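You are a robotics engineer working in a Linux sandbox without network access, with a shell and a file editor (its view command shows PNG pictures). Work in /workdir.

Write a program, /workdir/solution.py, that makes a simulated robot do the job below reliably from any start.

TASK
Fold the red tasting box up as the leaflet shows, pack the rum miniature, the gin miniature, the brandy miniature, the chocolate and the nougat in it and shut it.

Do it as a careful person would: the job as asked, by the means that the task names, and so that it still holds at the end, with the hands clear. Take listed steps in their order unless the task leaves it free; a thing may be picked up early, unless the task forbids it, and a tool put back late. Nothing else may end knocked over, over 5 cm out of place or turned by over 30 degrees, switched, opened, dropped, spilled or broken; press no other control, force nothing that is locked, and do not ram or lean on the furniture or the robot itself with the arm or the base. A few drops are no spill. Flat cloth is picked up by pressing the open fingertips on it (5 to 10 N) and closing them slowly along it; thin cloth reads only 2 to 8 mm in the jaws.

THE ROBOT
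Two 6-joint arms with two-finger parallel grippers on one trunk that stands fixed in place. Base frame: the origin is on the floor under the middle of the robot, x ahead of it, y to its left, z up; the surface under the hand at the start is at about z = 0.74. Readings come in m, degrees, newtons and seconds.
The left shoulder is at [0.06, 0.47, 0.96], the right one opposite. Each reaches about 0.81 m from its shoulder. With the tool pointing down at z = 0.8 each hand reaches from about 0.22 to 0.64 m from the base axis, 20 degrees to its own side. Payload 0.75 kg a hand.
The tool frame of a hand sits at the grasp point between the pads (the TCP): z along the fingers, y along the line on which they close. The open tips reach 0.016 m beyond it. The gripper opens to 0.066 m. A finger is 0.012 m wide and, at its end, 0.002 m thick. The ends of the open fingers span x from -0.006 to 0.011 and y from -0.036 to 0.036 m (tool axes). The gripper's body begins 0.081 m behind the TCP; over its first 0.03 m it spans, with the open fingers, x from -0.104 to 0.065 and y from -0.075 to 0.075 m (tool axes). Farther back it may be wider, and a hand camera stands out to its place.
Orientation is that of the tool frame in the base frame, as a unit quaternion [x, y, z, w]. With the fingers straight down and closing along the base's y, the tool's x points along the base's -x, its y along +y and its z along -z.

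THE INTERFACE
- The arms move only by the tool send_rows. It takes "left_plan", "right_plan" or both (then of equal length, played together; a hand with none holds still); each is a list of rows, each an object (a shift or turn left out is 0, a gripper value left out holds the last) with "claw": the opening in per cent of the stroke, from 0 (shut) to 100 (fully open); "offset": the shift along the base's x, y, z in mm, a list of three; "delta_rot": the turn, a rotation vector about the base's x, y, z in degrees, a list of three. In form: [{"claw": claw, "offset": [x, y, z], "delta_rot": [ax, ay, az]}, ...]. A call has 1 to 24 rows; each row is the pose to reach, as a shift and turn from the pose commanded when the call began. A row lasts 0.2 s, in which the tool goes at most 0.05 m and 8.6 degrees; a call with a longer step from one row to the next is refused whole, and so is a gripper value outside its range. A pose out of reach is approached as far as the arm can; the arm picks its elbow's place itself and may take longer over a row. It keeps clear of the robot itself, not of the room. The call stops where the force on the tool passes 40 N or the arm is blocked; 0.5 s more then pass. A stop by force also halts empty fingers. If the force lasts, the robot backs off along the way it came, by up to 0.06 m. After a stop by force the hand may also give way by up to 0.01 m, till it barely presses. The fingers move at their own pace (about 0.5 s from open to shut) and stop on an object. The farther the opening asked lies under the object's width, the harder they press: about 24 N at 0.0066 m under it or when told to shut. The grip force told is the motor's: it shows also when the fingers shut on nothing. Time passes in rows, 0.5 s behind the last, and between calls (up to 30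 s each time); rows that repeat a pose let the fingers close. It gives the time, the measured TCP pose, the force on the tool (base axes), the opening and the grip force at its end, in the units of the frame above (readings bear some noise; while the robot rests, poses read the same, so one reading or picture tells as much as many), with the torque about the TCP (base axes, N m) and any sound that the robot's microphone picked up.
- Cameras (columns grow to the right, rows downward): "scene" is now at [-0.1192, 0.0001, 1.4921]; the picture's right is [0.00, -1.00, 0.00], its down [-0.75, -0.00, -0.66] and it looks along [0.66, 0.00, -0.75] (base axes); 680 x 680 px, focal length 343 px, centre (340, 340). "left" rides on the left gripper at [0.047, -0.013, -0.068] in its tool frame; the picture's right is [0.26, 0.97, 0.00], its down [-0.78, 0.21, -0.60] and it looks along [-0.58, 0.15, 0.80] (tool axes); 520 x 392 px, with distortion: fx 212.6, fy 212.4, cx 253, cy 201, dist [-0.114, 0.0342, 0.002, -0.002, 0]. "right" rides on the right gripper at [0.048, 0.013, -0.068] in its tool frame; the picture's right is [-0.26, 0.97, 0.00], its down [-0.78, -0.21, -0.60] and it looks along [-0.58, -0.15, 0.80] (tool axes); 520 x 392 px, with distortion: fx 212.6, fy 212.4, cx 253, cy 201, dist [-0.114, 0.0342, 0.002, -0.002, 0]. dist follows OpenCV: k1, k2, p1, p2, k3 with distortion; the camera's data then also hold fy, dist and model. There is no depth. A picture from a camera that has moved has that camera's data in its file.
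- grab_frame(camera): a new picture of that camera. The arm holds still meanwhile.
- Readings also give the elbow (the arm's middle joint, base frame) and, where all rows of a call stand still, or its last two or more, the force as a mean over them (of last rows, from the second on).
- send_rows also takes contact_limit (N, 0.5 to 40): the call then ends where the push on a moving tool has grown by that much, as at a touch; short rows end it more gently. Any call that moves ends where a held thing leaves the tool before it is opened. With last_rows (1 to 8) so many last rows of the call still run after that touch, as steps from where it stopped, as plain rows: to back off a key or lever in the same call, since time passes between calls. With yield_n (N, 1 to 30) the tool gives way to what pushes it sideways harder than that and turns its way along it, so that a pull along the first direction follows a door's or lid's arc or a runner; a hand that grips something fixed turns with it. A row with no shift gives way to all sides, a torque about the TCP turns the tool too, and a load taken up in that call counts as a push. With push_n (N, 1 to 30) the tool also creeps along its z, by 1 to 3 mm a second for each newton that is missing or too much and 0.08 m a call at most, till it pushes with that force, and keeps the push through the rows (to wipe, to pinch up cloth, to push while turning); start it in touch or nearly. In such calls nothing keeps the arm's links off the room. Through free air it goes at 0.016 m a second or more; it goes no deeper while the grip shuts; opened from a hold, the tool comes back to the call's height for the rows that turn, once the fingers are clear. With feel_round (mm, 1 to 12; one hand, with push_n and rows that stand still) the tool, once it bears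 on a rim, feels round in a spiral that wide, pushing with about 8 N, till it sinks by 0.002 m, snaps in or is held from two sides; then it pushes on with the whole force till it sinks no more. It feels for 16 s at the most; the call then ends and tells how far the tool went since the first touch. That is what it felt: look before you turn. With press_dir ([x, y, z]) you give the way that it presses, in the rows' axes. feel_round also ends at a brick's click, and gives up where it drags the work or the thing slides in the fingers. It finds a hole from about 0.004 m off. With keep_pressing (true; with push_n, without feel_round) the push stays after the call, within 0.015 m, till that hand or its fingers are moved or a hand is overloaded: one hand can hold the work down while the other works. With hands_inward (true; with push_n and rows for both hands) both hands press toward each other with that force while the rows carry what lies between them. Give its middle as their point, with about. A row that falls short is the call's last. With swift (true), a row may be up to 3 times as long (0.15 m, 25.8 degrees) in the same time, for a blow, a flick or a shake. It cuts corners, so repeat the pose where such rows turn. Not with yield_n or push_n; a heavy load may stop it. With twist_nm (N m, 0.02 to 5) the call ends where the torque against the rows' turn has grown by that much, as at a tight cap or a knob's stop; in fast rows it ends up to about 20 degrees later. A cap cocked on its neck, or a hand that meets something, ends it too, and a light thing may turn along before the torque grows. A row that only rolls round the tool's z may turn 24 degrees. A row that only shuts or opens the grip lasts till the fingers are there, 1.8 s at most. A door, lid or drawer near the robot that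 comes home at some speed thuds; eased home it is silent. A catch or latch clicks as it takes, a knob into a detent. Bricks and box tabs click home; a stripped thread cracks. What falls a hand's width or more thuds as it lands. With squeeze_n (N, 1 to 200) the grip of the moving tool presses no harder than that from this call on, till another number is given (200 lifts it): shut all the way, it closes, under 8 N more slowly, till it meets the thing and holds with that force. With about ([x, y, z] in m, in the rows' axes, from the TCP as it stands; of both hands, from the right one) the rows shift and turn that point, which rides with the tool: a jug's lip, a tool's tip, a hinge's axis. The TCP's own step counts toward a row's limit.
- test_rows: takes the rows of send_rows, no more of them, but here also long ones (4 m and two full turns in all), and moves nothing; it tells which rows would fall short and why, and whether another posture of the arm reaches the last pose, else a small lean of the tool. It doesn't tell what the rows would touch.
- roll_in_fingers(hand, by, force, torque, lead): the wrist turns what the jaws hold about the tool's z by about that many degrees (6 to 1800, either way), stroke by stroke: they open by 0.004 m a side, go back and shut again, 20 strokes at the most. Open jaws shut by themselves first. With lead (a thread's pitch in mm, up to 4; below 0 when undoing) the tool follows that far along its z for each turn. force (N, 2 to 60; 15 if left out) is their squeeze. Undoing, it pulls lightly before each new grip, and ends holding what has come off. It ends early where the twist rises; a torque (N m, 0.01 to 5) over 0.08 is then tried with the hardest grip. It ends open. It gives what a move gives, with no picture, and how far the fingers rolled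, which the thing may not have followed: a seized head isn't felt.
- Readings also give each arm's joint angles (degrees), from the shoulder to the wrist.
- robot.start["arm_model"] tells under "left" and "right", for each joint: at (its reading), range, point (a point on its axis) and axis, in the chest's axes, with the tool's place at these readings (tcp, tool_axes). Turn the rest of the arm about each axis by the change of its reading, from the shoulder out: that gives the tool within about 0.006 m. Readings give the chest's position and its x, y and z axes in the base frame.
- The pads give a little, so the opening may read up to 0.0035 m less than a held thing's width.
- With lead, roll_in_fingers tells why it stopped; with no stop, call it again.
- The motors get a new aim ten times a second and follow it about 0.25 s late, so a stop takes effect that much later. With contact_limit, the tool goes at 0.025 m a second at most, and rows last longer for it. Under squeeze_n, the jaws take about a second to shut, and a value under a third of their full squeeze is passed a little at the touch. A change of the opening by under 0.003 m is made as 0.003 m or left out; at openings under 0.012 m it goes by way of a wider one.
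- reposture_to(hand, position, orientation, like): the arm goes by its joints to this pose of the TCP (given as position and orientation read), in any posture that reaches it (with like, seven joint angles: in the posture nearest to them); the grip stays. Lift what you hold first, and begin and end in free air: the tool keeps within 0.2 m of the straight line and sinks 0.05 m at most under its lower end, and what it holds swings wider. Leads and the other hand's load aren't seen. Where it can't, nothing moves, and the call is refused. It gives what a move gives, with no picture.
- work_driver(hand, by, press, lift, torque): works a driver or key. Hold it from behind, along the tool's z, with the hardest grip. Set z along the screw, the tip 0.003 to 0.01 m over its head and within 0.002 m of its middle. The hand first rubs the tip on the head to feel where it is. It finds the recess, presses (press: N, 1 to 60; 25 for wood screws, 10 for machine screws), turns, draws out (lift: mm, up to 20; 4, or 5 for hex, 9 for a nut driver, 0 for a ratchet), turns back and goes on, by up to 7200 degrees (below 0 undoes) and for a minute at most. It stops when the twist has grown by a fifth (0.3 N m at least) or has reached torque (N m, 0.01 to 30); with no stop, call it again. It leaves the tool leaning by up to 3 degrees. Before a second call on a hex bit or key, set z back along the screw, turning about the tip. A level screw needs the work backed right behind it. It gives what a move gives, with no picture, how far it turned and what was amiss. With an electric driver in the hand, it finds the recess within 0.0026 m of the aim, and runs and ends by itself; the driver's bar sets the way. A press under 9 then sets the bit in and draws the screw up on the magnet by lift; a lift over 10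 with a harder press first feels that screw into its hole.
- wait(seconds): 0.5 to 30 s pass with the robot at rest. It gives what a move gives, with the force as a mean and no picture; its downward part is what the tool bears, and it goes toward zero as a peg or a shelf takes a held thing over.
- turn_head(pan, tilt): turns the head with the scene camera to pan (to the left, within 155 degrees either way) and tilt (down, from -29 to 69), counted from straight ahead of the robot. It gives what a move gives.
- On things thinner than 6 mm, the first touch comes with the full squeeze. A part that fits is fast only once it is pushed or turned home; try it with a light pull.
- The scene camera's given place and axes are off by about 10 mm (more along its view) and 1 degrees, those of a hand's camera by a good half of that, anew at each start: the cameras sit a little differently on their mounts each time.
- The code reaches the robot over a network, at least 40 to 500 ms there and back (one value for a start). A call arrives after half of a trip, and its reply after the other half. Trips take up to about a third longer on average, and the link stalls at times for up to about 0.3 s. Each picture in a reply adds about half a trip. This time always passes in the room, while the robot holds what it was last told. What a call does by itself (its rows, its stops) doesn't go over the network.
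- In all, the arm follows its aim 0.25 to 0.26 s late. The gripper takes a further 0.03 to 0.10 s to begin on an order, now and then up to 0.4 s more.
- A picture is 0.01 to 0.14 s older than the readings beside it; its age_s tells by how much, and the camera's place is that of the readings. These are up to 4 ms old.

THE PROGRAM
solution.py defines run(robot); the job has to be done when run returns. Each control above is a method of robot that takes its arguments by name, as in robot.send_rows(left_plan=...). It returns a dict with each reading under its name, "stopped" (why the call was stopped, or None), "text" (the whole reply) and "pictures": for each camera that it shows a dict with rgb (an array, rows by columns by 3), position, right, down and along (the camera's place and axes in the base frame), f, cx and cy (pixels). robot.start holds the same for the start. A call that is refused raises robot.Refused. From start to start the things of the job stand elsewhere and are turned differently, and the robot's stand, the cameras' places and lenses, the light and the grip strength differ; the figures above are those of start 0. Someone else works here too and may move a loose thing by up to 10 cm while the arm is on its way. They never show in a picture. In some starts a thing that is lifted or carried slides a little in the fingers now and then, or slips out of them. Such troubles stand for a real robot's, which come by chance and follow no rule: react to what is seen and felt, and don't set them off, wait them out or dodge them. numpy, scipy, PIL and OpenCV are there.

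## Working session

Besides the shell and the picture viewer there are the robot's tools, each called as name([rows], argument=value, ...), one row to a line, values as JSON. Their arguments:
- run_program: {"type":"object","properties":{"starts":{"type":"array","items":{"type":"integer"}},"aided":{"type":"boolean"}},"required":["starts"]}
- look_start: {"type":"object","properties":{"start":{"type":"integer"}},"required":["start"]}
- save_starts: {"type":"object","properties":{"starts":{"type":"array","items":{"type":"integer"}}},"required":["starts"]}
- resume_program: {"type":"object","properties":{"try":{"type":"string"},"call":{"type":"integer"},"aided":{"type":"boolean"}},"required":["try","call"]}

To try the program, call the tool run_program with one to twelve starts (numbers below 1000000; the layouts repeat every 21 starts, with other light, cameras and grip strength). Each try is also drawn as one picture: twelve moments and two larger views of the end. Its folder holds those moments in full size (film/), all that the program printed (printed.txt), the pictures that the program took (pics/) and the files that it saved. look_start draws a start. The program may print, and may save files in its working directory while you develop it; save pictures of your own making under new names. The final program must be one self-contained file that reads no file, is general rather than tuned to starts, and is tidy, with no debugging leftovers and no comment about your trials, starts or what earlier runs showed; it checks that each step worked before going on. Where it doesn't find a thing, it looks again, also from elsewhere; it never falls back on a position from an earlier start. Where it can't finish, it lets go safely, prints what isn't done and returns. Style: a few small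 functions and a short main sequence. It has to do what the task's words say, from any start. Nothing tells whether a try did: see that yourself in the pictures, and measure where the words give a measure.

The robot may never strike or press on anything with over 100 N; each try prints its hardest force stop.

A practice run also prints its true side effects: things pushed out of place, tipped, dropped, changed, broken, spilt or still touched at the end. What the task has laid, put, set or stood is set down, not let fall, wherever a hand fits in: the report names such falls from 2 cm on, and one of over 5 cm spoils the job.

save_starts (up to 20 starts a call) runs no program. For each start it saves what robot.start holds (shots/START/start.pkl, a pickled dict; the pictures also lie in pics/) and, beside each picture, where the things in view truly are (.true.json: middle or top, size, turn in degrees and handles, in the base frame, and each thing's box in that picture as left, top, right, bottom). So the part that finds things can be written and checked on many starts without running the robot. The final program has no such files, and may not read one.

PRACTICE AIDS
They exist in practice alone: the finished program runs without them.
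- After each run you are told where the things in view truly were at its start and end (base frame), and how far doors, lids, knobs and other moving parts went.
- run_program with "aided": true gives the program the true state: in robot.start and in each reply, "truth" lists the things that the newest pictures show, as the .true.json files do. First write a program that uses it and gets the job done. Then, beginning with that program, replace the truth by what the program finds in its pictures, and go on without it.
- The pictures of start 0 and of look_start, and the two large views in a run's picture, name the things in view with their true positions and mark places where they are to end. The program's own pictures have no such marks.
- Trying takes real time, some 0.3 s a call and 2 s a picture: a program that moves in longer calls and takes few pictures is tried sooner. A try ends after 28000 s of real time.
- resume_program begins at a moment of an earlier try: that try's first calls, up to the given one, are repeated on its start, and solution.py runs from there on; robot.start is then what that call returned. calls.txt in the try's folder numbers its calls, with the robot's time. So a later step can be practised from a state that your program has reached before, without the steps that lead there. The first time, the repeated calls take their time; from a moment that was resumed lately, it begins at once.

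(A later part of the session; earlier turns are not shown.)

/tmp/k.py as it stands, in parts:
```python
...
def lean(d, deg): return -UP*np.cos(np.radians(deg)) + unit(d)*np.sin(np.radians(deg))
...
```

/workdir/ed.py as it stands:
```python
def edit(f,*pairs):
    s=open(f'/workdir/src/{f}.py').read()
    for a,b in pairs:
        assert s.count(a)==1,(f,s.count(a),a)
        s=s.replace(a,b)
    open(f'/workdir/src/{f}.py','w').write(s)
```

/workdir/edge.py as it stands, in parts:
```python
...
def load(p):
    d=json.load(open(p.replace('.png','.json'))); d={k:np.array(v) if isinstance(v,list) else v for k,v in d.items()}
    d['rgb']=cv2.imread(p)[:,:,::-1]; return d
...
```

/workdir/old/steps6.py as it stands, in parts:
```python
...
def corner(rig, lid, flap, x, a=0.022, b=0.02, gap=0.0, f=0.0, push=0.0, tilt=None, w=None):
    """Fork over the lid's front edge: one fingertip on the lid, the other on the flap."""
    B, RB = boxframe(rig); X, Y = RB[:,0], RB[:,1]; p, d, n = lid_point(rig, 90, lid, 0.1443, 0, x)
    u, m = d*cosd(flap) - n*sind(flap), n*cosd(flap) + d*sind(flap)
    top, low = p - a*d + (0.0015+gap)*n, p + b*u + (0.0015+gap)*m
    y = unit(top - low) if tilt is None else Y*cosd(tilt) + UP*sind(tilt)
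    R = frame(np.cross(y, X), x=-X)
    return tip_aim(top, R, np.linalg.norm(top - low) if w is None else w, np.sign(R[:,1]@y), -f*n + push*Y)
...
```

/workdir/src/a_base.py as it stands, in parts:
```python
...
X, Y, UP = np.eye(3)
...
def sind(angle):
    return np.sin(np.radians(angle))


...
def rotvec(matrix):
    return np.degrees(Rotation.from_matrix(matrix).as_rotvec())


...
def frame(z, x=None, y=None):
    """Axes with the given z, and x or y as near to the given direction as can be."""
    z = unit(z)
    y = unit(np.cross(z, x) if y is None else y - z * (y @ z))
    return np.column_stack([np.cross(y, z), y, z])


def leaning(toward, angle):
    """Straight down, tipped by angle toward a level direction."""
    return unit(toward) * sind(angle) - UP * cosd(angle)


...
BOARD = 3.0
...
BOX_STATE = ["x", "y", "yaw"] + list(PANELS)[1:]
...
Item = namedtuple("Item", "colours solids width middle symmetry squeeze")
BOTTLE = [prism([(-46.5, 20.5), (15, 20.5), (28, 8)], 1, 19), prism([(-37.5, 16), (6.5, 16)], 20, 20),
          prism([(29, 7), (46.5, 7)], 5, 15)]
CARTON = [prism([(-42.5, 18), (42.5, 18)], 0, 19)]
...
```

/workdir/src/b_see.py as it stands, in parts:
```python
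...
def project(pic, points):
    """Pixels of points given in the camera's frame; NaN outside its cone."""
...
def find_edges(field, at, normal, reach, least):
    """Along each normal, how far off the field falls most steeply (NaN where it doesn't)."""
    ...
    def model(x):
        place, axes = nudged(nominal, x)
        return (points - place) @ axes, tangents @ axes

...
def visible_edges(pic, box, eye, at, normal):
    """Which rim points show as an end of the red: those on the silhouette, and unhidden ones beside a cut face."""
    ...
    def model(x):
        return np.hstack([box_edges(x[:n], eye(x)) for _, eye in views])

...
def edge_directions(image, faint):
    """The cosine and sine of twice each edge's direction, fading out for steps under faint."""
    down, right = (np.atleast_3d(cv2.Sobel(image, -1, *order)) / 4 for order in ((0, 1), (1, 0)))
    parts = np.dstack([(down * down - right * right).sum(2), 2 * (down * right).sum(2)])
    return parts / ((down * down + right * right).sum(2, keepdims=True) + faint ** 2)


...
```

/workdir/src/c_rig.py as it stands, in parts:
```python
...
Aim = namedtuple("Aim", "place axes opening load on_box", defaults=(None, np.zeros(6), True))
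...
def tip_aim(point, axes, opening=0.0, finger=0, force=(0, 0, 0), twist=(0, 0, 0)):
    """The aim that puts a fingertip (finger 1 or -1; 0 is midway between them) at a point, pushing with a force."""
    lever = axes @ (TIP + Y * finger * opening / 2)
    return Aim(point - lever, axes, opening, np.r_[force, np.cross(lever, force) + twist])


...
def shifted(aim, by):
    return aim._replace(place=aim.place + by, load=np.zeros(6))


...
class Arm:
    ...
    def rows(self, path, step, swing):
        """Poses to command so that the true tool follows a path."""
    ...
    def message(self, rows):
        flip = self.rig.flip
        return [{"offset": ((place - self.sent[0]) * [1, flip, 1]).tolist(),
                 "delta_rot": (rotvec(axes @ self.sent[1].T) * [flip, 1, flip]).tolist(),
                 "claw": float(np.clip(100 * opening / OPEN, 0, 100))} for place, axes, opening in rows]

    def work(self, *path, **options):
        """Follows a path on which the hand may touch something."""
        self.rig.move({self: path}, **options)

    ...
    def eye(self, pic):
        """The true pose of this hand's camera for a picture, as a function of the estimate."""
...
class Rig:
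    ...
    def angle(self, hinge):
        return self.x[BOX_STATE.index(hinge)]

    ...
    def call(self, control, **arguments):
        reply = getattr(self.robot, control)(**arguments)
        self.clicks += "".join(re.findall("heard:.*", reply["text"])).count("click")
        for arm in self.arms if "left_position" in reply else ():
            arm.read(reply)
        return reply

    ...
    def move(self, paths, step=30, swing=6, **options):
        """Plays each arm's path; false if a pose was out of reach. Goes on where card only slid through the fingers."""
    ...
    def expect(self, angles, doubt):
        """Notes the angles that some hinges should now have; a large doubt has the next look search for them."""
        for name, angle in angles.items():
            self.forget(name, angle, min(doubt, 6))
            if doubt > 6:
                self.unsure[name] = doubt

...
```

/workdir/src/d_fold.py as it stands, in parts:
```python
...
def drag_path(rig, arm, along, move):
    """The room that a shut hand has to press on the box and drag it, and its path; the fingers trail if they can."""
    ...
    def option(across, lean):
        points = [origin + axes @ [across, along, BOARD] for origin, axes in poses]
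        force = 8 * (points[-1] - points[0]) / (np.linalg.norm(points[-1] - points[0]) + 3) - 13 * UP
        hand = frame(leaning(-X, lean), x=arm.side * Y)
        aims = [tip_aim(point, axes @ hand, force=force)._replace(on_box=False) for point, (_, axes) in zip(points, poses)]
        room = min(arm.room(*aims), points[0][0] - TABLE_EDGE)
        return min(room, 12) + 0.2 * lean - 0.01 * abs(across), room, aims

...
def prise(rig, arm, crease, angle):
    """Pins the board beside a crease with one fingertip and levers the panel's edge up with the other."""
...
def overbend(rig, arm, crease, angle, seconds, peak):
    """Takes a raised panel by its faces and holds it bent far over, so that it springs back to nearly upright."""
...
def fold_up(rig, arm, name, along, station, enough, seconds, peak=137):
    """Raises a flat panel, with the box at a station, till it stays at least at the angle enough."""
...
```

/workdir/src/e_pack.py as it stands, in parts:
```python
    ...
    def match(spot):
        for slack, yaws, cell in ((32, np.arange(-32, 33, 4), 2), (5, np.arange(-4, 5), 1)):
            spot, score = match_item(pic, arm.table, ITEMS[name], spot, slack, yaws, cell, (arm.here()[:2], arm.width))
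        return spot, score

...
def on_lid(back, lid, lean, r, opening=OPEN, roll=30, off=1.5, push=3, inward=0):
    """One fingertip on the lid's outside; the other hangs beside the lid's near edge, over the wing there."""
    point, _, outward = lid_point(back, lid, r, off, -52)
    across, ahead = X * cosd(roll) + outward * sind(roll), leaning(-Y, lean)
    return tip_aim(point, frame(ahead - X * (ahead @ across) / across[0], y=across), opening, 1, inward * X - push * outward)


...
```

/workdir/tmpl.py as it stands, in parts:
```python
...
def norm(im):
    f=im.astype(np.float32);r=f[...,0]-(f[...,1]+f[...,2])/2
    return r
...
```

```bash
cd /workdir && cp -r src old/src_089 && cat ed.py && python3 - <<'E'
from ed import edit
edit('a_base',
('''    postures = np.degrees([[-side * np.arctan2(s * rest[1, 2], s * rest[0, 2]), s * np.arccos(np.clip(rest[2, 2], -1, 1)),
                            -side * np.arctan2(s * rest[2, 1], -s * rest[2, 0])] for s in (1, -1)])
''','''    postures = np.degrees([[-side * np.arctan2(s * rest[1, 2], s * rest[0, 2]),
                            s * np.arccos(np.clip(rest[2, 2], -1, 1)),
                            -side * np.arctan2(s * rest[2, 1], -s * rest[2, 0])] for s in (1, -1)])
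'''),
('''ITEMS = {**{f"{drink} miniature": Item((colour, "white", "gold"), BOTTLE, 42, -10, (0,), 200)
            for drink, colour in (("rum", "amber"), ("gin", "blue"), ("brandy", "green"))},
         **{sweet: Item((colour,), CARTON, 36, 0, (0, 180), 6) for sweet, colour in (("chocolate", "black"), ("nougat", "cream"))}}
''','''ITEMS = {"rum miniature": Item(("amber", "white", "gold"), BOTTLE, 42, -10, (0,), 200),
         "gin miniature": Item(("blue", "white", "gold"), BOTTLE, 42, -10, (0,), 200),
         "brandy miniature": Item(("green", "white", "gold"), BOTTLE, 42, -10, (0,), 200),
         "chocolate": Item(("black",), CARTON, 36, 0, (0, 180), 6),
         "nougat": Item(("cream",), CARTON, 36, 0, (0, 180), 6)}
'''))
edit('b_see',
('''        slopes = np.nan_to_num([((project(pic, model(x + e)[0][ok]) - at[ok]) * normal[ok]).sum(1) / e.sum() for e in probes])
''','''        slopes = np.nan_to_num([((project(pic, model(x + e)[0][ok]) - at[ok]) * normal[ok]).sum(1) / e.sum()
                                for e in probes])
'''),
('''        return np.hstack([np.where(visible_edges(pic, x[:n], eye(x), *edges), find_edges(field, *edges, reach, 18), np.nan)
                          for (pic, eye), field, *edges in parts])
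''','''        return np.hstack([np.where(visible_edges(pic, x[:n], eye(x), *rim), find_edges(field, *rim, reach, 18), np.nan)
                          for (pic, eye), field, *rim in parts])
'''),
('''            cells = (self.eye + rays * (self.corner[2] - self.eye[2]) / np.minimum(rays[:, 2:], -1) - self.corner) / self.cell
''','''            on_level = self.eye + rays * (self.corner[2] - self.eye[2]) / np.minimum(rays[:, 2:], -1)
            cells = (on_level - self.corner) / self.cell
'''),
('''COLOURS = {"table": (-0.15, -0.15, -0.15), "red": (0.13, -0.75, -0.83), "amber": (-0.2, -0.8, -1.38), "gold": (0.05, -0.15, -0.75),
           "blue": (-0.84, -0.4, -0.08), "green": (-0.93, -0.6, -1.14), "black": (-1.17, -1.25, -1.37),
           "white": (0.55, 0.55, 0.52), "cream": (0.37, 0.3, 0.1)}
''','''COLOURS = {"table": (-0.15, -0.15, -0.15), "red": (0.13, -0.75, -0.83), "amber": (-0.2, -0.8, -1.38),
           "gold": (0.05, -0.15, -0.75), "blue": (-0.84, -0.4, -0.08), "green": (-0.93, -0.6, -1.14),
           "black": (-1.17, -1.25, -1.37), "white": (0.55, 0.55, 0.52), "cream": (0.37, 0.3, 0.1)}
'''),
('''"""Weights that reward each part's colour within that part, punish it in a band around it, and reward its outline."""''',
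 '''"""Weights that reward each part's outline and its colour within it, and punish that colour in a band around it."""'''),
('''    edges = edge_directions(np.log(plan.rgb + 15), 0.25) * cv2.erode(np.float32(plan.rgb.any(2)), np.ones((5, 5)))[..., None]
''','''    in_view = cv2.erode(np.float32(plan.rgb.any(2)), np.ones((5, 5)))
    edges = edge_directions(np.log(plan.rgb + 15), 0.25) * in_view[..., None]
'''),
('''    mask = cv2.fillConvexPoly(np.zeros_like(top), cv2.convexHull(cv2.findNonZero(np.uint8(areas[labels] >= areas.max() / 6))), 1)
''','''    hull = cv2.convexHull(cv2.findNonZero(np.uint8(areas[labels] >= areas.max() / 6)))
    mask = cv2.fillConvexPoly(np.zeros_like(top), hull, 1)
'''),
('''"""An item's best place on the table, and how sure that is (1 is enough); black is less sure, for the robot is black."""''',
 '''"""An item's best place on the table and how sure that is (1 is enough); black, like the robot, is less sure."""'''))
edit('c_rig',
('''# An arm's errors are its joints' offsets, its shoulder's shift and its camera's tilt: how large, and how much a move adds.''',
 '''# An arm's errors are its joints' offsets, its shoulder's shift and its camera's tilt: their size, and a move's share.'''),
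('''    return Aim(origin + axes @ aim.place, axes @ aim.axes, aim.opening, (aim.load.reshape(2, 3) @ axes.T).ravel(), False)
''','''    load = (aim.load.reshape(2, 3) @ axes.T).ravel()
    return Aim(origin + axes @ aim.place, axes @ aim.axes, aim.opening, load, False)
'''),
('''        if np.linalg.norm((aim.place - self.aim.place)[:2]) < 30 and np.linalg.norm(rotvec(aim.axes @ self.aim.axes.T)) < 50:
''','''        shift, spin = aim.place - self.aim.place, rotvec(aim.axes @ self.aim.axes.T)
        if np.linalg.norm(shift[:2]) < 30 and np.linalg.norm(spin) < 50:
'''),
('''            reply = self.call("send_rows", **{arm.name + "_plan": arm.message(rows[:24]) for arm, rows in plans.items()}, **options)
''','''            messages = {arm.name + "_plan": arm.message(rows[:24]) for arm, rows in plans.items()}
            reply = self.call("send_rows", **messages, **options)
'''),
('''                plans = {arm: plans[arm][done:] if arm in plans else [(*arm.sent, arm.aim.opening)] for arm in self.arms}
''','''                plans = {arm: plans[arm][done:] if arm in plans else [(*arm.sent, arm.aim.opening)]
                         for arm in self.arms}
'''))
edit('d_fold',
('''        aims = [tip_aim(point, axes @ hand, force=force)._replace(on_box=False) for point, (_, axes) in zip(points, poses)]
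''','''        aims = [tip_aim(at, axes @ hand, force=force)._replace(on_box=False) for at, (_, axes) in zip(points, poses)]
'''),
('''"""Paths that drag the box by a move, or by half of it, for the hands that have room: far apart, so as to turn it too."""''',
 '''"""Paths, far apart so as to turn it too, on which the hands that have room drag the box by a move or by half."""'''),
('''    ways = max(({arm: drag_path(rig, arm, along, share * move) for arm, along in zip((rig.left, rig.right), span)}
                for share in (1, 0.5) for span in spans), key=lambda ways: sum(min(room, 5) for room, _ in ways.values()))
''','''    options = ({arm: drag_path(rig, arm, along, share * move) for arm, along in zip((rig.left, rig.right), span)}
               for share in (1, 0.5) for span in spans)
    ways = max(options, key=lambda option: sum(min(room, 5) for room, _ in option.values()))
'''),
('''                rig.move({arm: [shifted(path[0], 4 * UP), shifted(path[0], 3 * UP), path[0]] for arm, path in paths.items()})
                rig.move({arm: path + path[-1:] * 2 for arm, path in paths.items()}, step=12, push_n=11, press_dir=[0, 0, -1])
''','''                rig.move({arm: [shifted(path[0], z * UP) for z in (4, 3)] + path[:1] for arm, path in paths.items()})
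                rig.move({arm: path + path[-1:] * 2 for arm, path in paths.items()},
                         step=12, push_n=11, press_dir=[0, 0, -1])
'''),
('''    return tip_aim(crease.at - inset * crease.out + UP * (BOARD / 2 + rise + 2.4 * sind(tilt)), axes, opening,
                   -np.sign(axes[:, 1] @ crease.out), -press * UP - shove * crease.out, twist * np.cross(crease.out, UP))
''','''    point = crease.at - inset * crease.out + UP * (BOARD / 2 + rise + 2.4 * sind(tilt))
    return tip_aim(point, axes, opening, -np.sign(axes[:, 1] @ crease.out), -press * UP - shove * crease.out,
                   twist * np.cross(crease.out, UP))
'''),
('''            overbend(rig, arm, crease, rig.angle(name), seconds, peak) if bending else prise(rig, arm, crease, rig.angle(name))
''','''            if bending:
                overbend(rig, arm, crease, rig.angle(name), seconds, peak)
            else:
                prise(rig, arm, crease, rig.angle(name))
'''),
('''"""Grips an ear that stands at about start and swings it in, well past square; false if it wasn't held throughout."""''',
 '''"""Grips an ear that stands at about start and swings it in, well past square; true if it was held throughout."""'''),
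('''    for arm, holder, end, word, along in ((rig.right, rig.left, -1, "front", 200), (rig.left, rig.right, 1, "back", -150)):
''','''    for arm, holder, end, word, along in ((rig.right, rig.left, -1, "front", 200),
                                          (rig.left, rig.right, 1, "back", -150)):
'''),
('''    for upper, lower, force in (((14, 66), (-12, 34), (4, -3)), ((28, 54), (-10, 33), (2, -7)), ((28, 38), (-9, 28), (-2, -7))):
''','''    for upper, lower, force in (((14, 66), (-12, 34), (4, -3)), ((28, 54), (-10, 33), (2, -7)),
                                ((28, 38), (-9, 28), (-2, -7))):
'''),
('''    return tip_aim(np.array([-72, -72, 54 + rise]), frame(leaning(X - 0.2 * Y, 11), x=Y), force=newtons * (0.06 * Y - UP))
''','''    axes = frame(leaning(X - 0.2 * Y, 11), x=Y)
    return tip_aim(np.array([-72, -72, 54 + rise]), axes, force=newtons * (0.06 * Y - UP))
'''),
('''    rig.expect({"front": 90, "rim": 55, "inner": 122, **{name: 89 for name in BOX_STATE if name.endswith(("side", "ear"))}}, 2)
''','''    rig.expect({name: 89 for name in BOX_STATE if name.endswith(("side", "ear"))}, 2)
    rig.expect({"front": 90, "rim": 55, "inner": 122}, 2)
'''),
('''    for name, along, station in (("far wing", 10, (360, 15, 30)), ("flap", 0, (365, 10, 35)), ("near wing", 10, (442, 15, 16))):
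        fold_up(rig, rig.left, name, along, station, 70, 8)
''','''    fold_up(rig, rig.left, "far wing", 10, (360, 15, 30), 70, 8)
    fold_up(rig, rig.left, "flap", 0, (365, 10, 35), 70, 8)
    fold_up(rig, rig.left, "near wing", 10, (442, 15, 16), 70, 8)
'''),
('''    return tip_aim(point + 25 * up + rise * behind, frame(-behind, y=flip * np.cross(along, up)), opening, force=pull * along)
''','''    axes = frame(-behind, y=flip * np.cross(along, up))
    return tip_aim(point + 25 * up + rise * behind, axes, opening, force=pull * along)
'''),
('''"""Lifts the lid by its near wing, taut so that the back wall's crease takes the whole bend; a bent lid is laid flat first."""''',
 '''"""Lifts the lid by its near wing, taut so that only the back wall bends; a bent lid is laid flat first."""'''))
edit('e_pack',
('''# A spot is (x, y, yaw, z) of an item's underside. A route gives the spots that it may end at, whether they are in the
# box's frame, the way in as (y, z) offsets from the spot, the grip's place along the item, and how far the jaws may roll.
''','''# A spot is (x, y, yaw, z) of an item's underside. A route gives the spots that it may end at, whether they are in the
# box's frame, the way in as (y, z) offsets from the spot, the grip's place along the item, and the jaws' allowed rolls.
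'''),
('''    spot, score = max((match(np.r_[spot[:3], z]) for z in ((BOARD, BOARD + 20) if in_box else (0,))), key=lambda m: m[1])
''','''    levels = (BOARD, BOARD + 20) if in_box else (0,)
    spot, score = max((match(np.r_[spot[:3], z]) for z in levels), key=lambda found: found[1])
'''),
('''"""The grasp (in the item's frame), the item's spot and the goal that leave the arm room enough with the least lean."""''',
 '''"""The grasp (in the item's frame), its spot and the goal that leave the arm room enough with the least lean."""'''),
('''    place = max((np.array([x, y * np.sign(spot[1]), 90, 0]) for x in range(325, 576, 10) for y in (425, 445)), key=merit)
''','''    places = [np.array([x, y * np.sign(spot[1]), 90, 0]) for x in range(325, 576, 10) for y in (425, 445)]
    place = max(places, key=merit)
'''),
('''"""Only the hand on the lid's side reaches the sweets' places; the other passes them on by way of the middle bottle."""''',
 '''"""Only the hand on the lid's side reaches the sweets' places; the other leaves them on the middle bottle for it."""'''),
('''    return tip_aim(point, frame(ahead - X * (ahead @ across) / across[0], y=across), opening, 1, inward * X - push * outward)
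''','''    axes = frame(ahead - X * (ahead @ across) / across[0], y=across)
    return tip_aim(point, axes, opening, 1, inward * X - push * outward)
'''),
('''    return tip_aim(top, frame(np.cross(across, X), x=-X), opening or np.linalg.norm(top - low), 1, inward * Y - down * outward)
''','''    axes = frame(np.cross(across, X), x=-X)
    return tip_aim(top, axes, opening or np.linalg.norm(top - low), 1, inward * Y - down * outward)
'''),
('''    rig.left.work(*[on_lid(*pose, roll=0) for pose in ((back + 6, 0, lean, 94), (max(60, back + 9), 3, 64, 100), (75, 6, 52, 107),
                                                       (88, 10, 38, 113), (90, 22, 22, 116))], on_lid(90, 24, 10, 115), step=12)
''','''    swing = ((back + 6, 0, lean, 94), (max(60, back + 9), 3, 64, 100), (75, 6, 52, 107), (88, 10, 38, 113),
             (90, 22, 22, 116))
    rig.left.work(*[on_lid(*pose, roll=0) for pose in swing], on_lid(90, 24, 10, 115), step=12)
'''))
E
./mk && awk 'length>120{print FILENAME":"FNR":"length": "$0}' src/[a-e]_*.py
```

```text
def edit(f,*pairs):
    s=open(f'/workdir/src/{f}.py').read()
    for a,b in pairs:
        assert s.count(a)==1,(f,s.count(a),a)
        s=s.replace(a,b)
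    open(f'/workdir/src/{f}.py','w').write(s)
```

run_program(starts=[42,44,52,22,46,48,50,51,54,57,37,28], aided=true)

```text
start 42: the program ran to its end; ended at 1812 s after 842 calls; force stops 0; side effects: none; picture: runs/090_start42/film.png
truly, at the start (base frame, m): red tasting box middle [0.395, 0.125, 0.741], turned 137.0 degrees; rum miniature middle [0.529, -0.433, 0.75], turned -111.0 degrees; red tasting box inside top [0.394, 0.123, 0.743], turned 137.0 degrees; gin miniature middle [0.375, -0.299, 0.75], turned -10.0 degrees; brandy miniature middle [0.282, -0.233, 0.75], turned 91.0 degrees; chocolate middle [0.371, 0.387, 0.749], turned -27.0 degrees; nougat middle [0.645, 0.408, 0.749], turned 132.0 degrees; red tasting box left lid wing middle [0.345, -0.1, 0.741], turned to 0.0 degrees (shut 90.0, open 0.0); red tasting box front wall middle [0.463, 0.199, 0.741], turned to -0.0 degrees (shut 90.0, open 0.0); red tasting box right side middle [0.302, 0.21, 0.741], turned to 0.0 degrees (shut 90.0, open 0.0); red tasting box wall top middle [0.482, 0.219, 0.741], turned to -0.0 degrees (shut 90.0, open 0.0); red tasting box right front ear middle [0.372, 0.285, 0.741], turned to -0.0 degrees (shut 90.0, open 0.0); red tasting box left back ear middle [0.42, -0.034, 0.741], turned to 0.0 degrees (shut 90.0, open 0.0); red tasting box inner wall middle [0.5, 0.239, 0.741], turned to -0.0 degrees (shut 90.0, open 0.0); red tasting box back wall middle [0.327, 0.05, 0.741], turned to -0.0 degrees (shut 90.0, open 0.0); red tasting box right back ear middle [0.235, 0.136, 0.741], turned to 0.0 degrees (shut 90.0, open 0.0)
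truly, at the end (base frame, m): red tasting box middle [0.397, -0.016, 0.741], turned 178.0 degrees; rum miniature middle [0.453, -0.003, 0.753], turned 178.0 degrees; red tasting box inside top [0.397, -0.018, 0.743], turned 178.0 degrees; gin miniature middle [0.343, -0.001, 0.753], turned 179.0 degrees; brandy miniature middle [0.399, -0.001, 0.753], turned 178.0 degrees; chocolate middle [0.445, -0.071, 0.752], turned 179.0 degrees; nougat middle [0.35, -0.067, 0.752], turned 177.0 degrees; red tasting box back wall middle [0.395, -0.093, 0.766], turned to 89.0 degrees (shut 90.0, open 0.0); red tasting box right back ear middle [0.32, -0.087, 0.766], turned to 89.5 degrees (shut 90.0, open 0.0); red tasting box wall top middle [0.4, 0.058, 0.789], turned to 92.2 degrees (shut 90.0, open 0.0); red tasting box front wall middle [0.4, 0.061, 0.766], turned to 89.4 degrees (shut 90.0, open 0.0); red tasting box inner wall middle [0.4, 0.054, 0.766], turned to 87.0 degrees (shut 90.0, open 0.0)
truly, parts that move: red tasting box left lid wing turns from 90 (shut) to 0 (open) degrees: 0 at the start, 0 to 144 on the way, 87.8 at the end; red tasting box front wall turns from 90 (shut) to 0 (open) degrees: -0 at the start, -0.9 to 90.6 on the way, 89.4 at the end; red tasting box right side turns from 90 (shut) to 0 (open) degrees: 0 at the start, 0 to 136.1 on the way, 89.6 at the end; red tasting box wall top turns from 90 (shut) to 0 (open) degrees: -0 at the start, -1 to 94.1 on the way, 92.2 at the end; red tasting box right front ear turns from 90 (shut) to 0 (open) degrees: -0 at the start, -2.3 to 149.8 on the way, 89.6 at the end; red tasting box left back ear turns from 90 (shut) to 0 (open) degrees: 0 at the start, -8.1 to 150.2 on the way, 89.5 at the end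; red tasting box inner wall turns from 90 (shut) to 0 (open) degrees: -0 at the start, -0 to 130.2 on the way, 87 at the end; red tasting box back wall turns from 90 (shut) to 0 (open) degrees: -0 at the start, -2.7 to 90.5 on the way, 89 at the end
DONE
0@0 1@34 2@104 3@256 4@323 5@424 6@567 7@594 8@796 fr89 ri92 in87 ba89 nbe90 fbe90 real 1447s (moves 1281 pics 93)

start 44: the program ran to its end; ended at 1499 s after 755 calls; force stops 0; side effects: none; picture: runs/090_start44/film.png
truly, at the start (base frame, m): red tasting box middle [0.405, -0.064, 0.741], turned 36.0 degrees; rum miniature middle [0.299, -0.328, 0.75], turned 13.0 degrees; red tasting box inside top [0.404, -0.063, 0.743], turned 36.0 degrees; gin miniature middle [0.529, -0.354, 0.75], turned 169.0 degrees; brandy miniature middle [0.421, -0.328, 0.75], turned -94.0 degrees; chocolate middle [0.315, 0.365, 0.749], turned -138.0 degrees; nougat middle [0.49, 0.219, 0.749], turned -141.0 degrees; red tasting box left front ear middle [0.364, -0.221, 0.741], turned to -0.0 degrees (shut 90.0, open 0.0); red tasting box lid middle [0.29, 0.095, 0.741], turned to -0.0 degrees (shut 90.0, open 0.0); red tasting box back wall middle [0.346, 0.017, 0.741], turned to -0.0 degrees (shut 90.0, open 0.0); red tasting box left lid wing middle [0.195, 0.029, 0.741], turned to 0.0 degrees (shut 90.0, open 0.0); red tasting box left back ear middle [0.245, -0.057, 0.741], turned to 0.0 degrees (shut 90.0, open 0.0); red tasting box inner wall middle [0.496, -0.19, 0.741], turned to -0.0 degrees (shut 90.0, open 0.0); red tasting box lid flap middle [0.236, 0.168, 0.741], turned to 0.0 degrees (shut 90.0, open 0.0); red tasting box wall top middle [0.48, -0.168, 0.741], turned to -0.0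 degrees (shut 90.0, open 0.0); red tasting box front wall middle [0.464, -0.146, 0.741], turned to -0.0 degrees (shut 90.0, open 0.0)
truly, at the end (base frame, m): red tasting box middle [0.39, 0.01, 0.741], turned 2.0 degrees; rum miniature middle [0.447, -0.001, 0.753], turned 2.0 degrees; red tasting box inside top [0.39, 0.012, 0.743], turned 2.0 degrees; gin miniature middle [0.336, -0.005, 0.753], turned 1.0 degrees; brandy miniature middle [0.391, -0.005, 0.753], turned 3.0 degrees; chocolate middle [0.432, 0.066, 0.752], turned 0.0 degrees; nougat middle [0.339, 0.062, 0.752], turned -177.0 degrees; red tasting box back wall middle [0.387, 0.087, 0.766], turned to 89.9 degrees (shut 90.0, open 0.0); red tasting box left back ear middle [0.312, 0.081, 0.766], turned to 89.6 degrees (shut 90.0, open 0.0); red tasting box wall top middle [0.392, -0.063, 0.79], turned to 90.2 degrees (shut 90.0, open 0.0); red tasting box front wall middle [0.393, -0.067, 0.766], turned to 89.4 degrees (shut 90.0, open 0.0); red tasting box right back ear middle [0.461, 0.086, 0.766], turned to 89.6 degrees (shut 90.0, open 0.0); red tasting box inner wall middle [0.392, -0.059, 0.766], turned to 89.0 degrees (shut 90.0, open 0.0)
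truly, parts that move: red tasting box left front ear turns from 90 (shut) to 0 (open) degrees: -0 at the start, -3.5 to 149.6 on the way, 89.6 at the end; red tasting box lid turns from 90 (shut) to 0 (open) degrees: -0 at the start, -1.6 to 92.8 on the way, 92.8 at the end; red tasting box back wall turns from 90 (shut) to 0 (open) degrees: -0 at the start, -2.9 to 90.5 on the way, 89.9 at the end; red tasting box left lid wing turns from 90 (shut) to 0 (open) degrees: 0 at the start, 0 to 136.9 on the way, 87.8 at the end; red tasting box left back ear turns from 90 (shut) to 0 (open) degrees: 0 at the start, -3.7 to 149.6 on the way, 89.6 at the end; red tasting box inner wall turns from 90 (shut) to 0 (open) degrees: -0 at the start, -0 to 134.8 on the way, 89 at the end; red tasting box lid flap turns from 90 (shut) to 0 (open) degrees: 0 at the start, 0 to 138 on the way, 87.4 at the end; red tasting box wall top turns from 90 (shut) to 0 (open) degrees: -0 at the start, -0.9 to 92.1 on the way, 90.2 at the end
DONE
0@0 1@34 2@119 3@221 4@287 5@388 6@540 7@567 8@710 ri90 in89 ba90 nbe90 fbe90 real 1255s (moves 1114 pics 72)

start 52: the program ran to its end; ended at 1623 s after 808 calls; force stops 0; side effects: none; picture: runs/090_start52/film.png
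truly, at the start (base frame, m): red tasting box middle [0.33, -0.012, 0.741], turned 25.0 degrees; rum miniature middle [0.278, -0.242, 0.75], turned -102.0 degrees; red tasting box inside top [0.329, -0.011, 0.743], turned 25.0 degrees; gin miniature middle [0.437, -0.333, 0.75], turned -48.0 degrees; brandy miniature middle [0.246, -0.389, 0.75], turned 156.0 degrees; chocolate middle [0.367, 0.34, 0.749], turned 111.0 degrees; nougat middle [0.496, 0.434, 0.749], turned 41.0 degrees; red tasting box inner wall middle [0.396, -0.153, 0.741], turned to -0.0 degrees (shut 90.0, open 0.0); red tasting box wall top middle [0.384, -0.129, 0.741], turned to -0.0 degrees (shut 90.0, open 0.0); red tasting box back wall middle [0.287, 0.079, 0.741], turned to -0.0 degrees (shut 90.0, open 0.0); red tasting box lid middle [0.247, 0.165, 0.741], turned to -0.0 degrees (shut 90.0, open 0.0); red tasting box front wall middle [0.373, -0.104, 0.741], turned to -0.0 degrees (shut 90.0, open 0.0); red tasting box left front ear middle [0.26, -0.158, 0.741], turned to -0.0 degrees (shut 90.0, open 0.0); red tasting box left lid wing middle [0.141, 0.119, 0.741], turned to 0.0 degrees (shut 90.0, open 0.0); red tasting box left back ear middle [0.174, 0.025, 0.741], turned to 0.0 degrees (shut 90.0, open 0.0); red tasting box right lid wing middle [0.35, 0.217, 0.741], turned to 0.0 degrees (shut 90.0, open 0.0)
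truly, at the end (base frame, m): red tasting box middle [0.385, 0.008, 0.741], turned 3.0 degrees; rum miniature middle [0.44, -0.002, 0.753], turned 3.0 degrees; red tasting box inside top [0.385, 0.01, 0.743], turned 3.0 degrees; gin miniature middle [0.332, -0.007, 0.753], turned 1.0 degrees; brandy miniature middle [0.387, -0.005, 0.753], turned 3.0 degrees; chocolate middle [0.428, 0.064, 0.752], turned 2.0 degrees; nougat middle [0.335, 0.059, 0.752], turned 3.0 degrees; red tasting box back wall middle [0.381, 0.085, 0.766], turned to 88.8 degrees (shut 90.0, open 0.0); red tasting box left back ear middle [0.307, 0.078, 0.766], turned to 89.5 degrees (shut 90.0, open 0.0); red tasting box wall top middle [0.388, -0.065, 0.789], turned to 92.2 degrees (shut 90.0, open 0.0); red tasting box right back ear middle [0.456, 0.085, 0.766], turned to 89.5 degrees (shut 90.0, open 0.0); red tasting box front wall middle [0.388, -0.069, 0.766], turned to 89.4 degrees (shut 90.0, open 0.0); red tasting box inner wall middle [0.388, -0.061, 0.766], turned to 86.9 degrees (shut 90.0, open 0.0)
truly, parts that move: red tasting box inner wall turns from 90 (shut) to 0 (open) degrees: -0 at the start, -0 to 130.5 on the way, 86.9 at the end; red tasting box wall top turns from 90 (shut) to 0 (open) degrees: -0 at the start, -1 to 94 on the way, 92.2 at the end; red tasting box back wall turns from 90 (shut) to 0 (open) degrees: -0 at the start, -2.8 to 90.5 on the way, 88.8 at the end; red tasting box lid turns from 90 (shut) to 0 (open) degrees: -0 at the start, -1.6 to 93.8 on the way, 93.8 at the end; red tasting box front wall turns from 90 (shut) to 0 (open) degrees: -0 at the start, -1.2 to 90.7 on the way, 89.4 at the end; red tasting box left front ear turns from 90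 (shut) to 0 (open) degrees: -0 at the start, -4.1 to 149.6 on the way, 89.6 at the end; red tasting box left lid wing turns from 90 (shut) to 0 (open) degrees: 0 at the start, 0 to 136.9 on the way, 87.8 at the end; red tasting box left back ear turns from 90 (shut) to 0 (open) degrees: 0 at the start, -4.2 to 149.3 on the way, 89.5 at the end
DONE
0@0 1@34 2@113 3@228 4@297 5@409 6@585 7@611 8@761 fr89 ri92 in87 ba89 nbe90 fbe90 real 1321s (moves 1172 pics 79)

start 22: the program ran to its end; ended at 1622 s after 822 calls; force stops 0; side effects: none; picture: runs/090_start22/film.png
truly, at the start (base frame, m): red tasting box middle [0.404, -0.103, 0.741], turned -5.0 degrees; rum miniature middle [0.382, -0.471, 0.75], turned 68.0 degrees; red tasting box inside top [0.404, -0.101, 0.743], turned -5.0 degrees; gin miniature middle [0.382, -0.318, 0.75], turned -104.0 degrees; brandy miniature middle [0.574, -0.323, 0.75], turned -174.0 degrees; chocolate middle [0.561, 0.359, 0.749], turned 172.0 degrees; nougat middle [0.446, 0.421, 0.749], turned -64.0 degrees; red tasting box inner wall middle [0.389, -0.257, 0.741], turned to -0.0 degrees (shut 90.0, open 0.0); red tasting box wall top middle [0.392, -0.23, 0.741], turned to -0.0 degrees (shut 90.0, open 0.0); red tasting box right front ear middle [0.519, -0.216, 0.741], turned to -0.0 degrees (shut 90.0, open 0.0); red tasting box front wall middle [0.394, -0.203, 0.741], turned to -0.0 degrees (shut 90.0, open 0.0); red tasting box left lid wing middle [0.307, 0.106, 0.741], turned to 0.0 degrees (shut 90.0, open 0.0); red tasting box left back ear middle [0.288, 0.009, 0.741], turned to 0.0 degrees (shut 90.0, open 0.0); red tasting box lid middle [0.422, 0.093, 0.741], turned to 0.0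 degrees (shut 90.0, open 0.0); red tasting box back wall middle [0.413, -0.002, 0.741], turned to -0.0 degrees (shut 90.0, open 0.0); red tasting box left side middle [0.278, -0.091, 0.741], turned to 0.0 degrees (shut 90.0, open 0.0)
truly, at the end (base frame, m): red tasting box middle [0.393, 0.012, 0.741], turned 3.0 degrees; rum miniature middle [0.449, 0.001, 0.753], turned 3.0 degrees; red tasting box inside top [0.393, 0.014, 0.743], turned 3.0 degrees; gin miniature middle [0.341, -0.002, 0.753], turned 2.0 degrees; brandy miniature middle [0.395, 0.0, 0.753], turned 3.0 degrees; chocolate middle [0.437, 0.068, 0.752], turned 2.0 degrees; nougat middle [0.343, 0.063, 0.752], turned -177.0 degrees; red tasting box back wall middle [0.389, 0.088, 0.766], turned to 90.3 degrees (shut 90.0, open 0.0); red tasting box left back ear middle [0.315, 0.082, 0.766], turned to 89.8 degrees (shut 90.0, open 0.0); red tasting box wall top middle [0.396, -0.061, 0.789], turned to 92.4 degrees (shut 90.0, open 0.0); red tasting box front wall middle [0.396, -0.065, 0.766], turned to 89.4 degrees (shut 90.0, open 0.0); red tasting box right back ear middle [0.464, 0.089, 0.766], turned to 89.8 degrees (shut 90.0, open 0.0); red tasting box inner wall middle [0.396, -0.058, 0.766], turned to 86.8 degrees (shut 90.0, open 0.0)
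truly, parts that move: red tasting box inner wall turns from 90 (shut) to 0 (open) degrees: -0 at the start, -0 to 132.9 on the way, 86.8 at the end; red tasting box wall top turns from 90 (shut) to 0 (open) degrees: -0 at the start, -1.1 to 94.3 on the way, 92.4 at the end; red tasting box right front ear turns from 90 (shut) to 0 (open) degrees: -0 at the start, -8 to 150.4 on the way, 89.6 at the end; red tasting box front wall turns from 90 (shut) to 0 (open) degrees: -0 at the start, -1.2 to 90.6 on the way, 89.4 at the end; red tasting box left lid wing turns from 90 (shut) to 0 (open) degrees: 0 at the start, 0 to 139.8 on the way, 87.8 at the end; red tasting box left back ear turns from 90 (shut) to 0 (open) degrees: 0 at the start, -3.4 to 149.4 on the way, 89.8 at the end; red tasting box lid turns from 90 (shut) to 0 (open) degrees: 0 at the start, -1.8 to 92.4 on the way, 92.4 at the end; red tasting box back wall turns from 90 (shut) to 0 (open) degrees: -0 at the start, -3.7 to 90.5 on the way, 90.3 at the end
DONE
0@0 1@34 2@92 3@215 4@281 5@448 6@603 7@629 8@776 fr89 ri92 in87 ba90 nbe90 fbe90 real 1356s (moves 1204 pics 76)

start 46: the program ran to its end; ended at 1575 s after 792 calls; force stops 0; side effects: none; picture: runs/090_start46/film.png
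truly, at the start (base frame, m): red tasting box middle [0.442, -0.085, 0.741], turned -10.0 degrees; rum miniature middle [0.293, -0.326, 0.75], turned -163.0 degrees; red tasting box inside top [0.442, -0.084, 0.743], turned -10.0 degrees; gin miniature middle [0.56, -0.417, 0.75], turned -96.0 degrees; brandy miniature middle [0.441, -0.435, 0.75], turned 119.0 degrees; chocolate middle [0.312, 0.145, 0.749], turned -113.0 degrees; nougat middle [0.491, 0.36, 0.749], turned -136.0 degrees; red tasting box left back ear middle [0.336, 0.035, 0.741], turned to 0.0 degrees (shut 90.0, open 0.0); red tasting box left lid wing middle [0.363, 0.131, 0.741], turned to 0.0 degrees (shut 90.0, open 0.0); red tasting box back wall middle [0.46, 0.014, 0.741], turned to -0.0 degrees (shut 90.0, open 0.0); red tasting box left side middle [0.318, -0.064, 0.741], turned to 0.0 degrees (shut 90.0, open 0.0); red tasting box lid middle [0.476, 0.108, 0.741], turned to 0.0 degrees (shut 90.0, open 0.0); red tasting box inner wall middle [0.415, -0.238, 0.741], turned to -0.0 degrees (shut 90.0, open 0.0); red tasting box wall top middle [0.42, -0.212, 0.741], turned to -0.0 degrees (shut 90.0, open 0.0); red tasting box lid flap middle [0.492, 0.197, 0.741], turned to 0.0 degrees (shut 90.0, open 0.0); red tasting box front wall middle [0.425, -0.185, 0.741], turned to -0.0 degrees (shut 90.0, open 0.0)
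truly, at the end (base frame, m): red tasting box middle [0.392, 0.005, 0.741], turned 3.0 degrees; rum miniature middle [0.448, -0.005, 0.753], turned 3.0 degrees; red tasting box inside top [0.392, 0.007, 0.743], turned 3.0 degrees; gin miniature middle [0.338, -0.013, 0.753], turned 2.0 degrees; brandy miniature middle [0.395, -0.007, 0.753], turned 3.0 degrees; chocolate middle [0.436, 0.061, 0.752], turned -178.0 degrees; nougat middle [0.34, 0.056, 0.752], turned 3.0 degrees; red tasting box wall top middle [0.396, -0.068, 0.789], turned to 91.8 degrees (shut 90.0, open 0.0); red tasting box back wall middle [0.388, 0.082, 0.766], turned to 89.7 degrees (shut 90.0, open 0.0); red tasting box left back ear middle [0.313, 0.074, 0.766], turned to 89.6 degrees (shut 90.0, open 0.0); red tasting box front wall middle [0.396, -0.072, 0.766], turned to 89.4 degrees (shut 90.0, open 0.0); red tasting box inner wall middle [0.396, -0.065, 0.766], turned to 87.3 degrees (shut 90.0, open 0.0); red tasting box right back ear middle [0.462, 0.082, 0.766], turned to 89.6 degrees (shut 90.0, open 0.0)
truly, parts that move: red tasting box left back ear turns from 90 (shut) to 0 (open) degrees: 0 at the start, -3.6 to 149.8 on the way, 89.6 at the end; red tasting box left lid wing turns from 90 (shut) to 0 (open) degrees: 0 at the start, 0 to 138.5 on the way, 87.8 at the end; red tasting box back wall turns from 90 (shut) to 0 (open) degrees: -0 at the start, -2.7 to 90.5 on the way, 89.7 at the end; red tasting box left side turns from 90 (shut) to 0 (open) degrees: 0 at the start, 0 to 137 on the way, 89.5 at the end; red tasting box lid turns from 90 (shut) to 0 (open) degrees: 0 at the start, -1.3 to 93 on the way, 93 at the end; red tasting box inner wall turns from 90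 (shut) to 0 (open) degrees: -0 at the start, -0 to 131.3 on the way, 87.3 at the end; red tasting box wall top turns from 90 (shut) to 0 (open) degrees: -0 at the start, -0.1 to 93.5 on the way, 91.8 at the end; red tasting box lid flap turns from 90 (shut) to 0 (open) degrees: 0 at the start, 0 to 137.3 on the way, 87.1 at the end
DONE
0@0 1@34 2@87 3@195 4@262 5@362 6@576 7@601 8@745 fr89 ri92 in87 ba90 nbe90 fbe90 real 1331s (moves 1189 pics 80)

start 48: the program ran to its end; ended at 1856 s after 883 calls; force stops 0; side effects: none; picture: runs/090_start48/film.png
truly, at the start (base frame, m): red tasting box middle [0.426, 0.088, 0.741], turned -173.0 degrees; rum miniature middle [0.426, -0.34, 0.75], turned 172.0 degrees; red tasting box inside top [0.426, 0.087, 0.743], turned -173.0 degrees; gin miniature middle [0.563, -0.296, 0.75], turned 135.0 degrees; brandy miniature middle [0.327, -0.238, 0.75], turned 126.0 degrees; chocolate middle [0.341, 0.385, 0.749], turned 107.0 degrees; nougat middle [0.463, 0.353, 0.749], turned -152.0 degrees; red tasting box right front ear middle [0.289, 0.176, 0.741], turned to -0.0 degrees (shut 90.0, open 0.0); red tasting box right side middle [0.301, 0.074, 0.741], turned to 0.0 degrees (shut 90.0, open 0.0); red tasting box front wall middle [0.414, 0.189, 0.741], turned to -0.0 degrees (shut 90.0, open 0.0); red tasting box wall top middle [0.411, 0.216, 0.741], turned to -0.0 degrees (shut 90.0, open 0.0); red tasting box right lid wing middle [0.334, -0.123, 0.741], turned to 0.0 degrees (shut 90.0, open 0.0); red tasting box inner wall middle [0.408, 0.243, 0.741], turned to 0.0 degrees (shut 90.0, open 0.0); red tasting box right back ear middle [0.313, -0.025, 0.741], turned to 0.0 degrees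 (shut 90.0, open 0.0); red tasting box lid middle [0.448, -0.106, 0.741], turned to 0.0 degrees (shut 90.0, open 0.0); red tasting box back wall middle [0.437, -0.012, 0.741], turned to -0.0 degrees (shut 90.0, open 0.0)
truly, at the end (base frame, m): red tasting box middle [0.38, -0.015, 0.741], turned 177.0 degrees; rum miniature middle [0.436, -0.004, 0.753], turned 177.0 degrees; red tasting box inside top [0.38, -0.017, 0.743], turned 177.0 degrees; gin miniature middle [0.326, 0.002, 0.753], turned 178.0 degrees; brandy miniature middle [0.381, 0.0, 0.753], turned 177.0 degrees; chocolate middle [0.426, -0.07, 0.752], turned 177.0 degrees; nougat middle [0.33, -0.066, 0.752], turned -5.0 degrees; red tasting box back wall middle [0.376, -0.092, 0.766], turned to 89.8 degrees (shut 90.0, open 0.0); red tasting box right back ear middle [0.302, -0.085, 0.766], turned to 89.6 degrees (shut 90.0, open 0.0); red tasting box wall top middle [0.384, 0.058, 0.789], turned to 92.0 degrees (shut 90.0, open 0.0); red tasting box front wall middle [0.384, 0.061, 0.766], turned to 89.4 degrees (shut 90.0, open 0.0); red tasting box inner wall middle [0.384, 0.054, 0.766], turned to 87.2 degrees (shut 90.0, open 0.0)
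truly, parts that move: red tasting box right front ear turns from 90 (shut) to 0 (open) degrees: -0 at the start, -4.4 to 149.6 on the way, 89.6 at the end; red tasting box right side turns from 90 (shut) to 0 (open) degrees: 0 at the start, 0 to 137.6 on the way, 89.8 at the end; red tasting box front wall turns from 90 (shut) to 0 (open) degrees: -0 at the start, -1.3 to 90.6 on the way, 89.4 at the end; red tasting box wall top turns from 90 (shut) to 0 (open) degrees: -0 at the start, -1 to 93.9 on the way, 92 at the end; red tasting box right lid wing turns from 90 (shut) to 0 (open) degrees: 0 at the start, 0 to 138.1 on the way, 87.8 at the end; red tasting box inner wall turns from 90 (shut) to 0 (open) degrees: 0 at the start, 0 to 131.1 on the way, 87.2 at the end; red tasting box right back ear turns from 90 (shut) to 0 (open) degrees: 0 at the start, -4.6 to 150 on the way, 89.6 at the end; red tasting box lid turns from 90 (shut) to 0 (open) degrees: 0 at the start, -1.3 to 92.7 on the way, 92.5 at the end
DONE
0@0 1@34 2@131 3@252 4@322 5@419 6@579 7@604 8@832 fr89 ri92 in87 ba90 nbe90 fbe90 real 1435s (moves 1261 pics 98)

start 50: the program ran to its end; ended at 1526 s after 765 calls; force stops 0; side effects: none; picture: runs/090_start50/film.png
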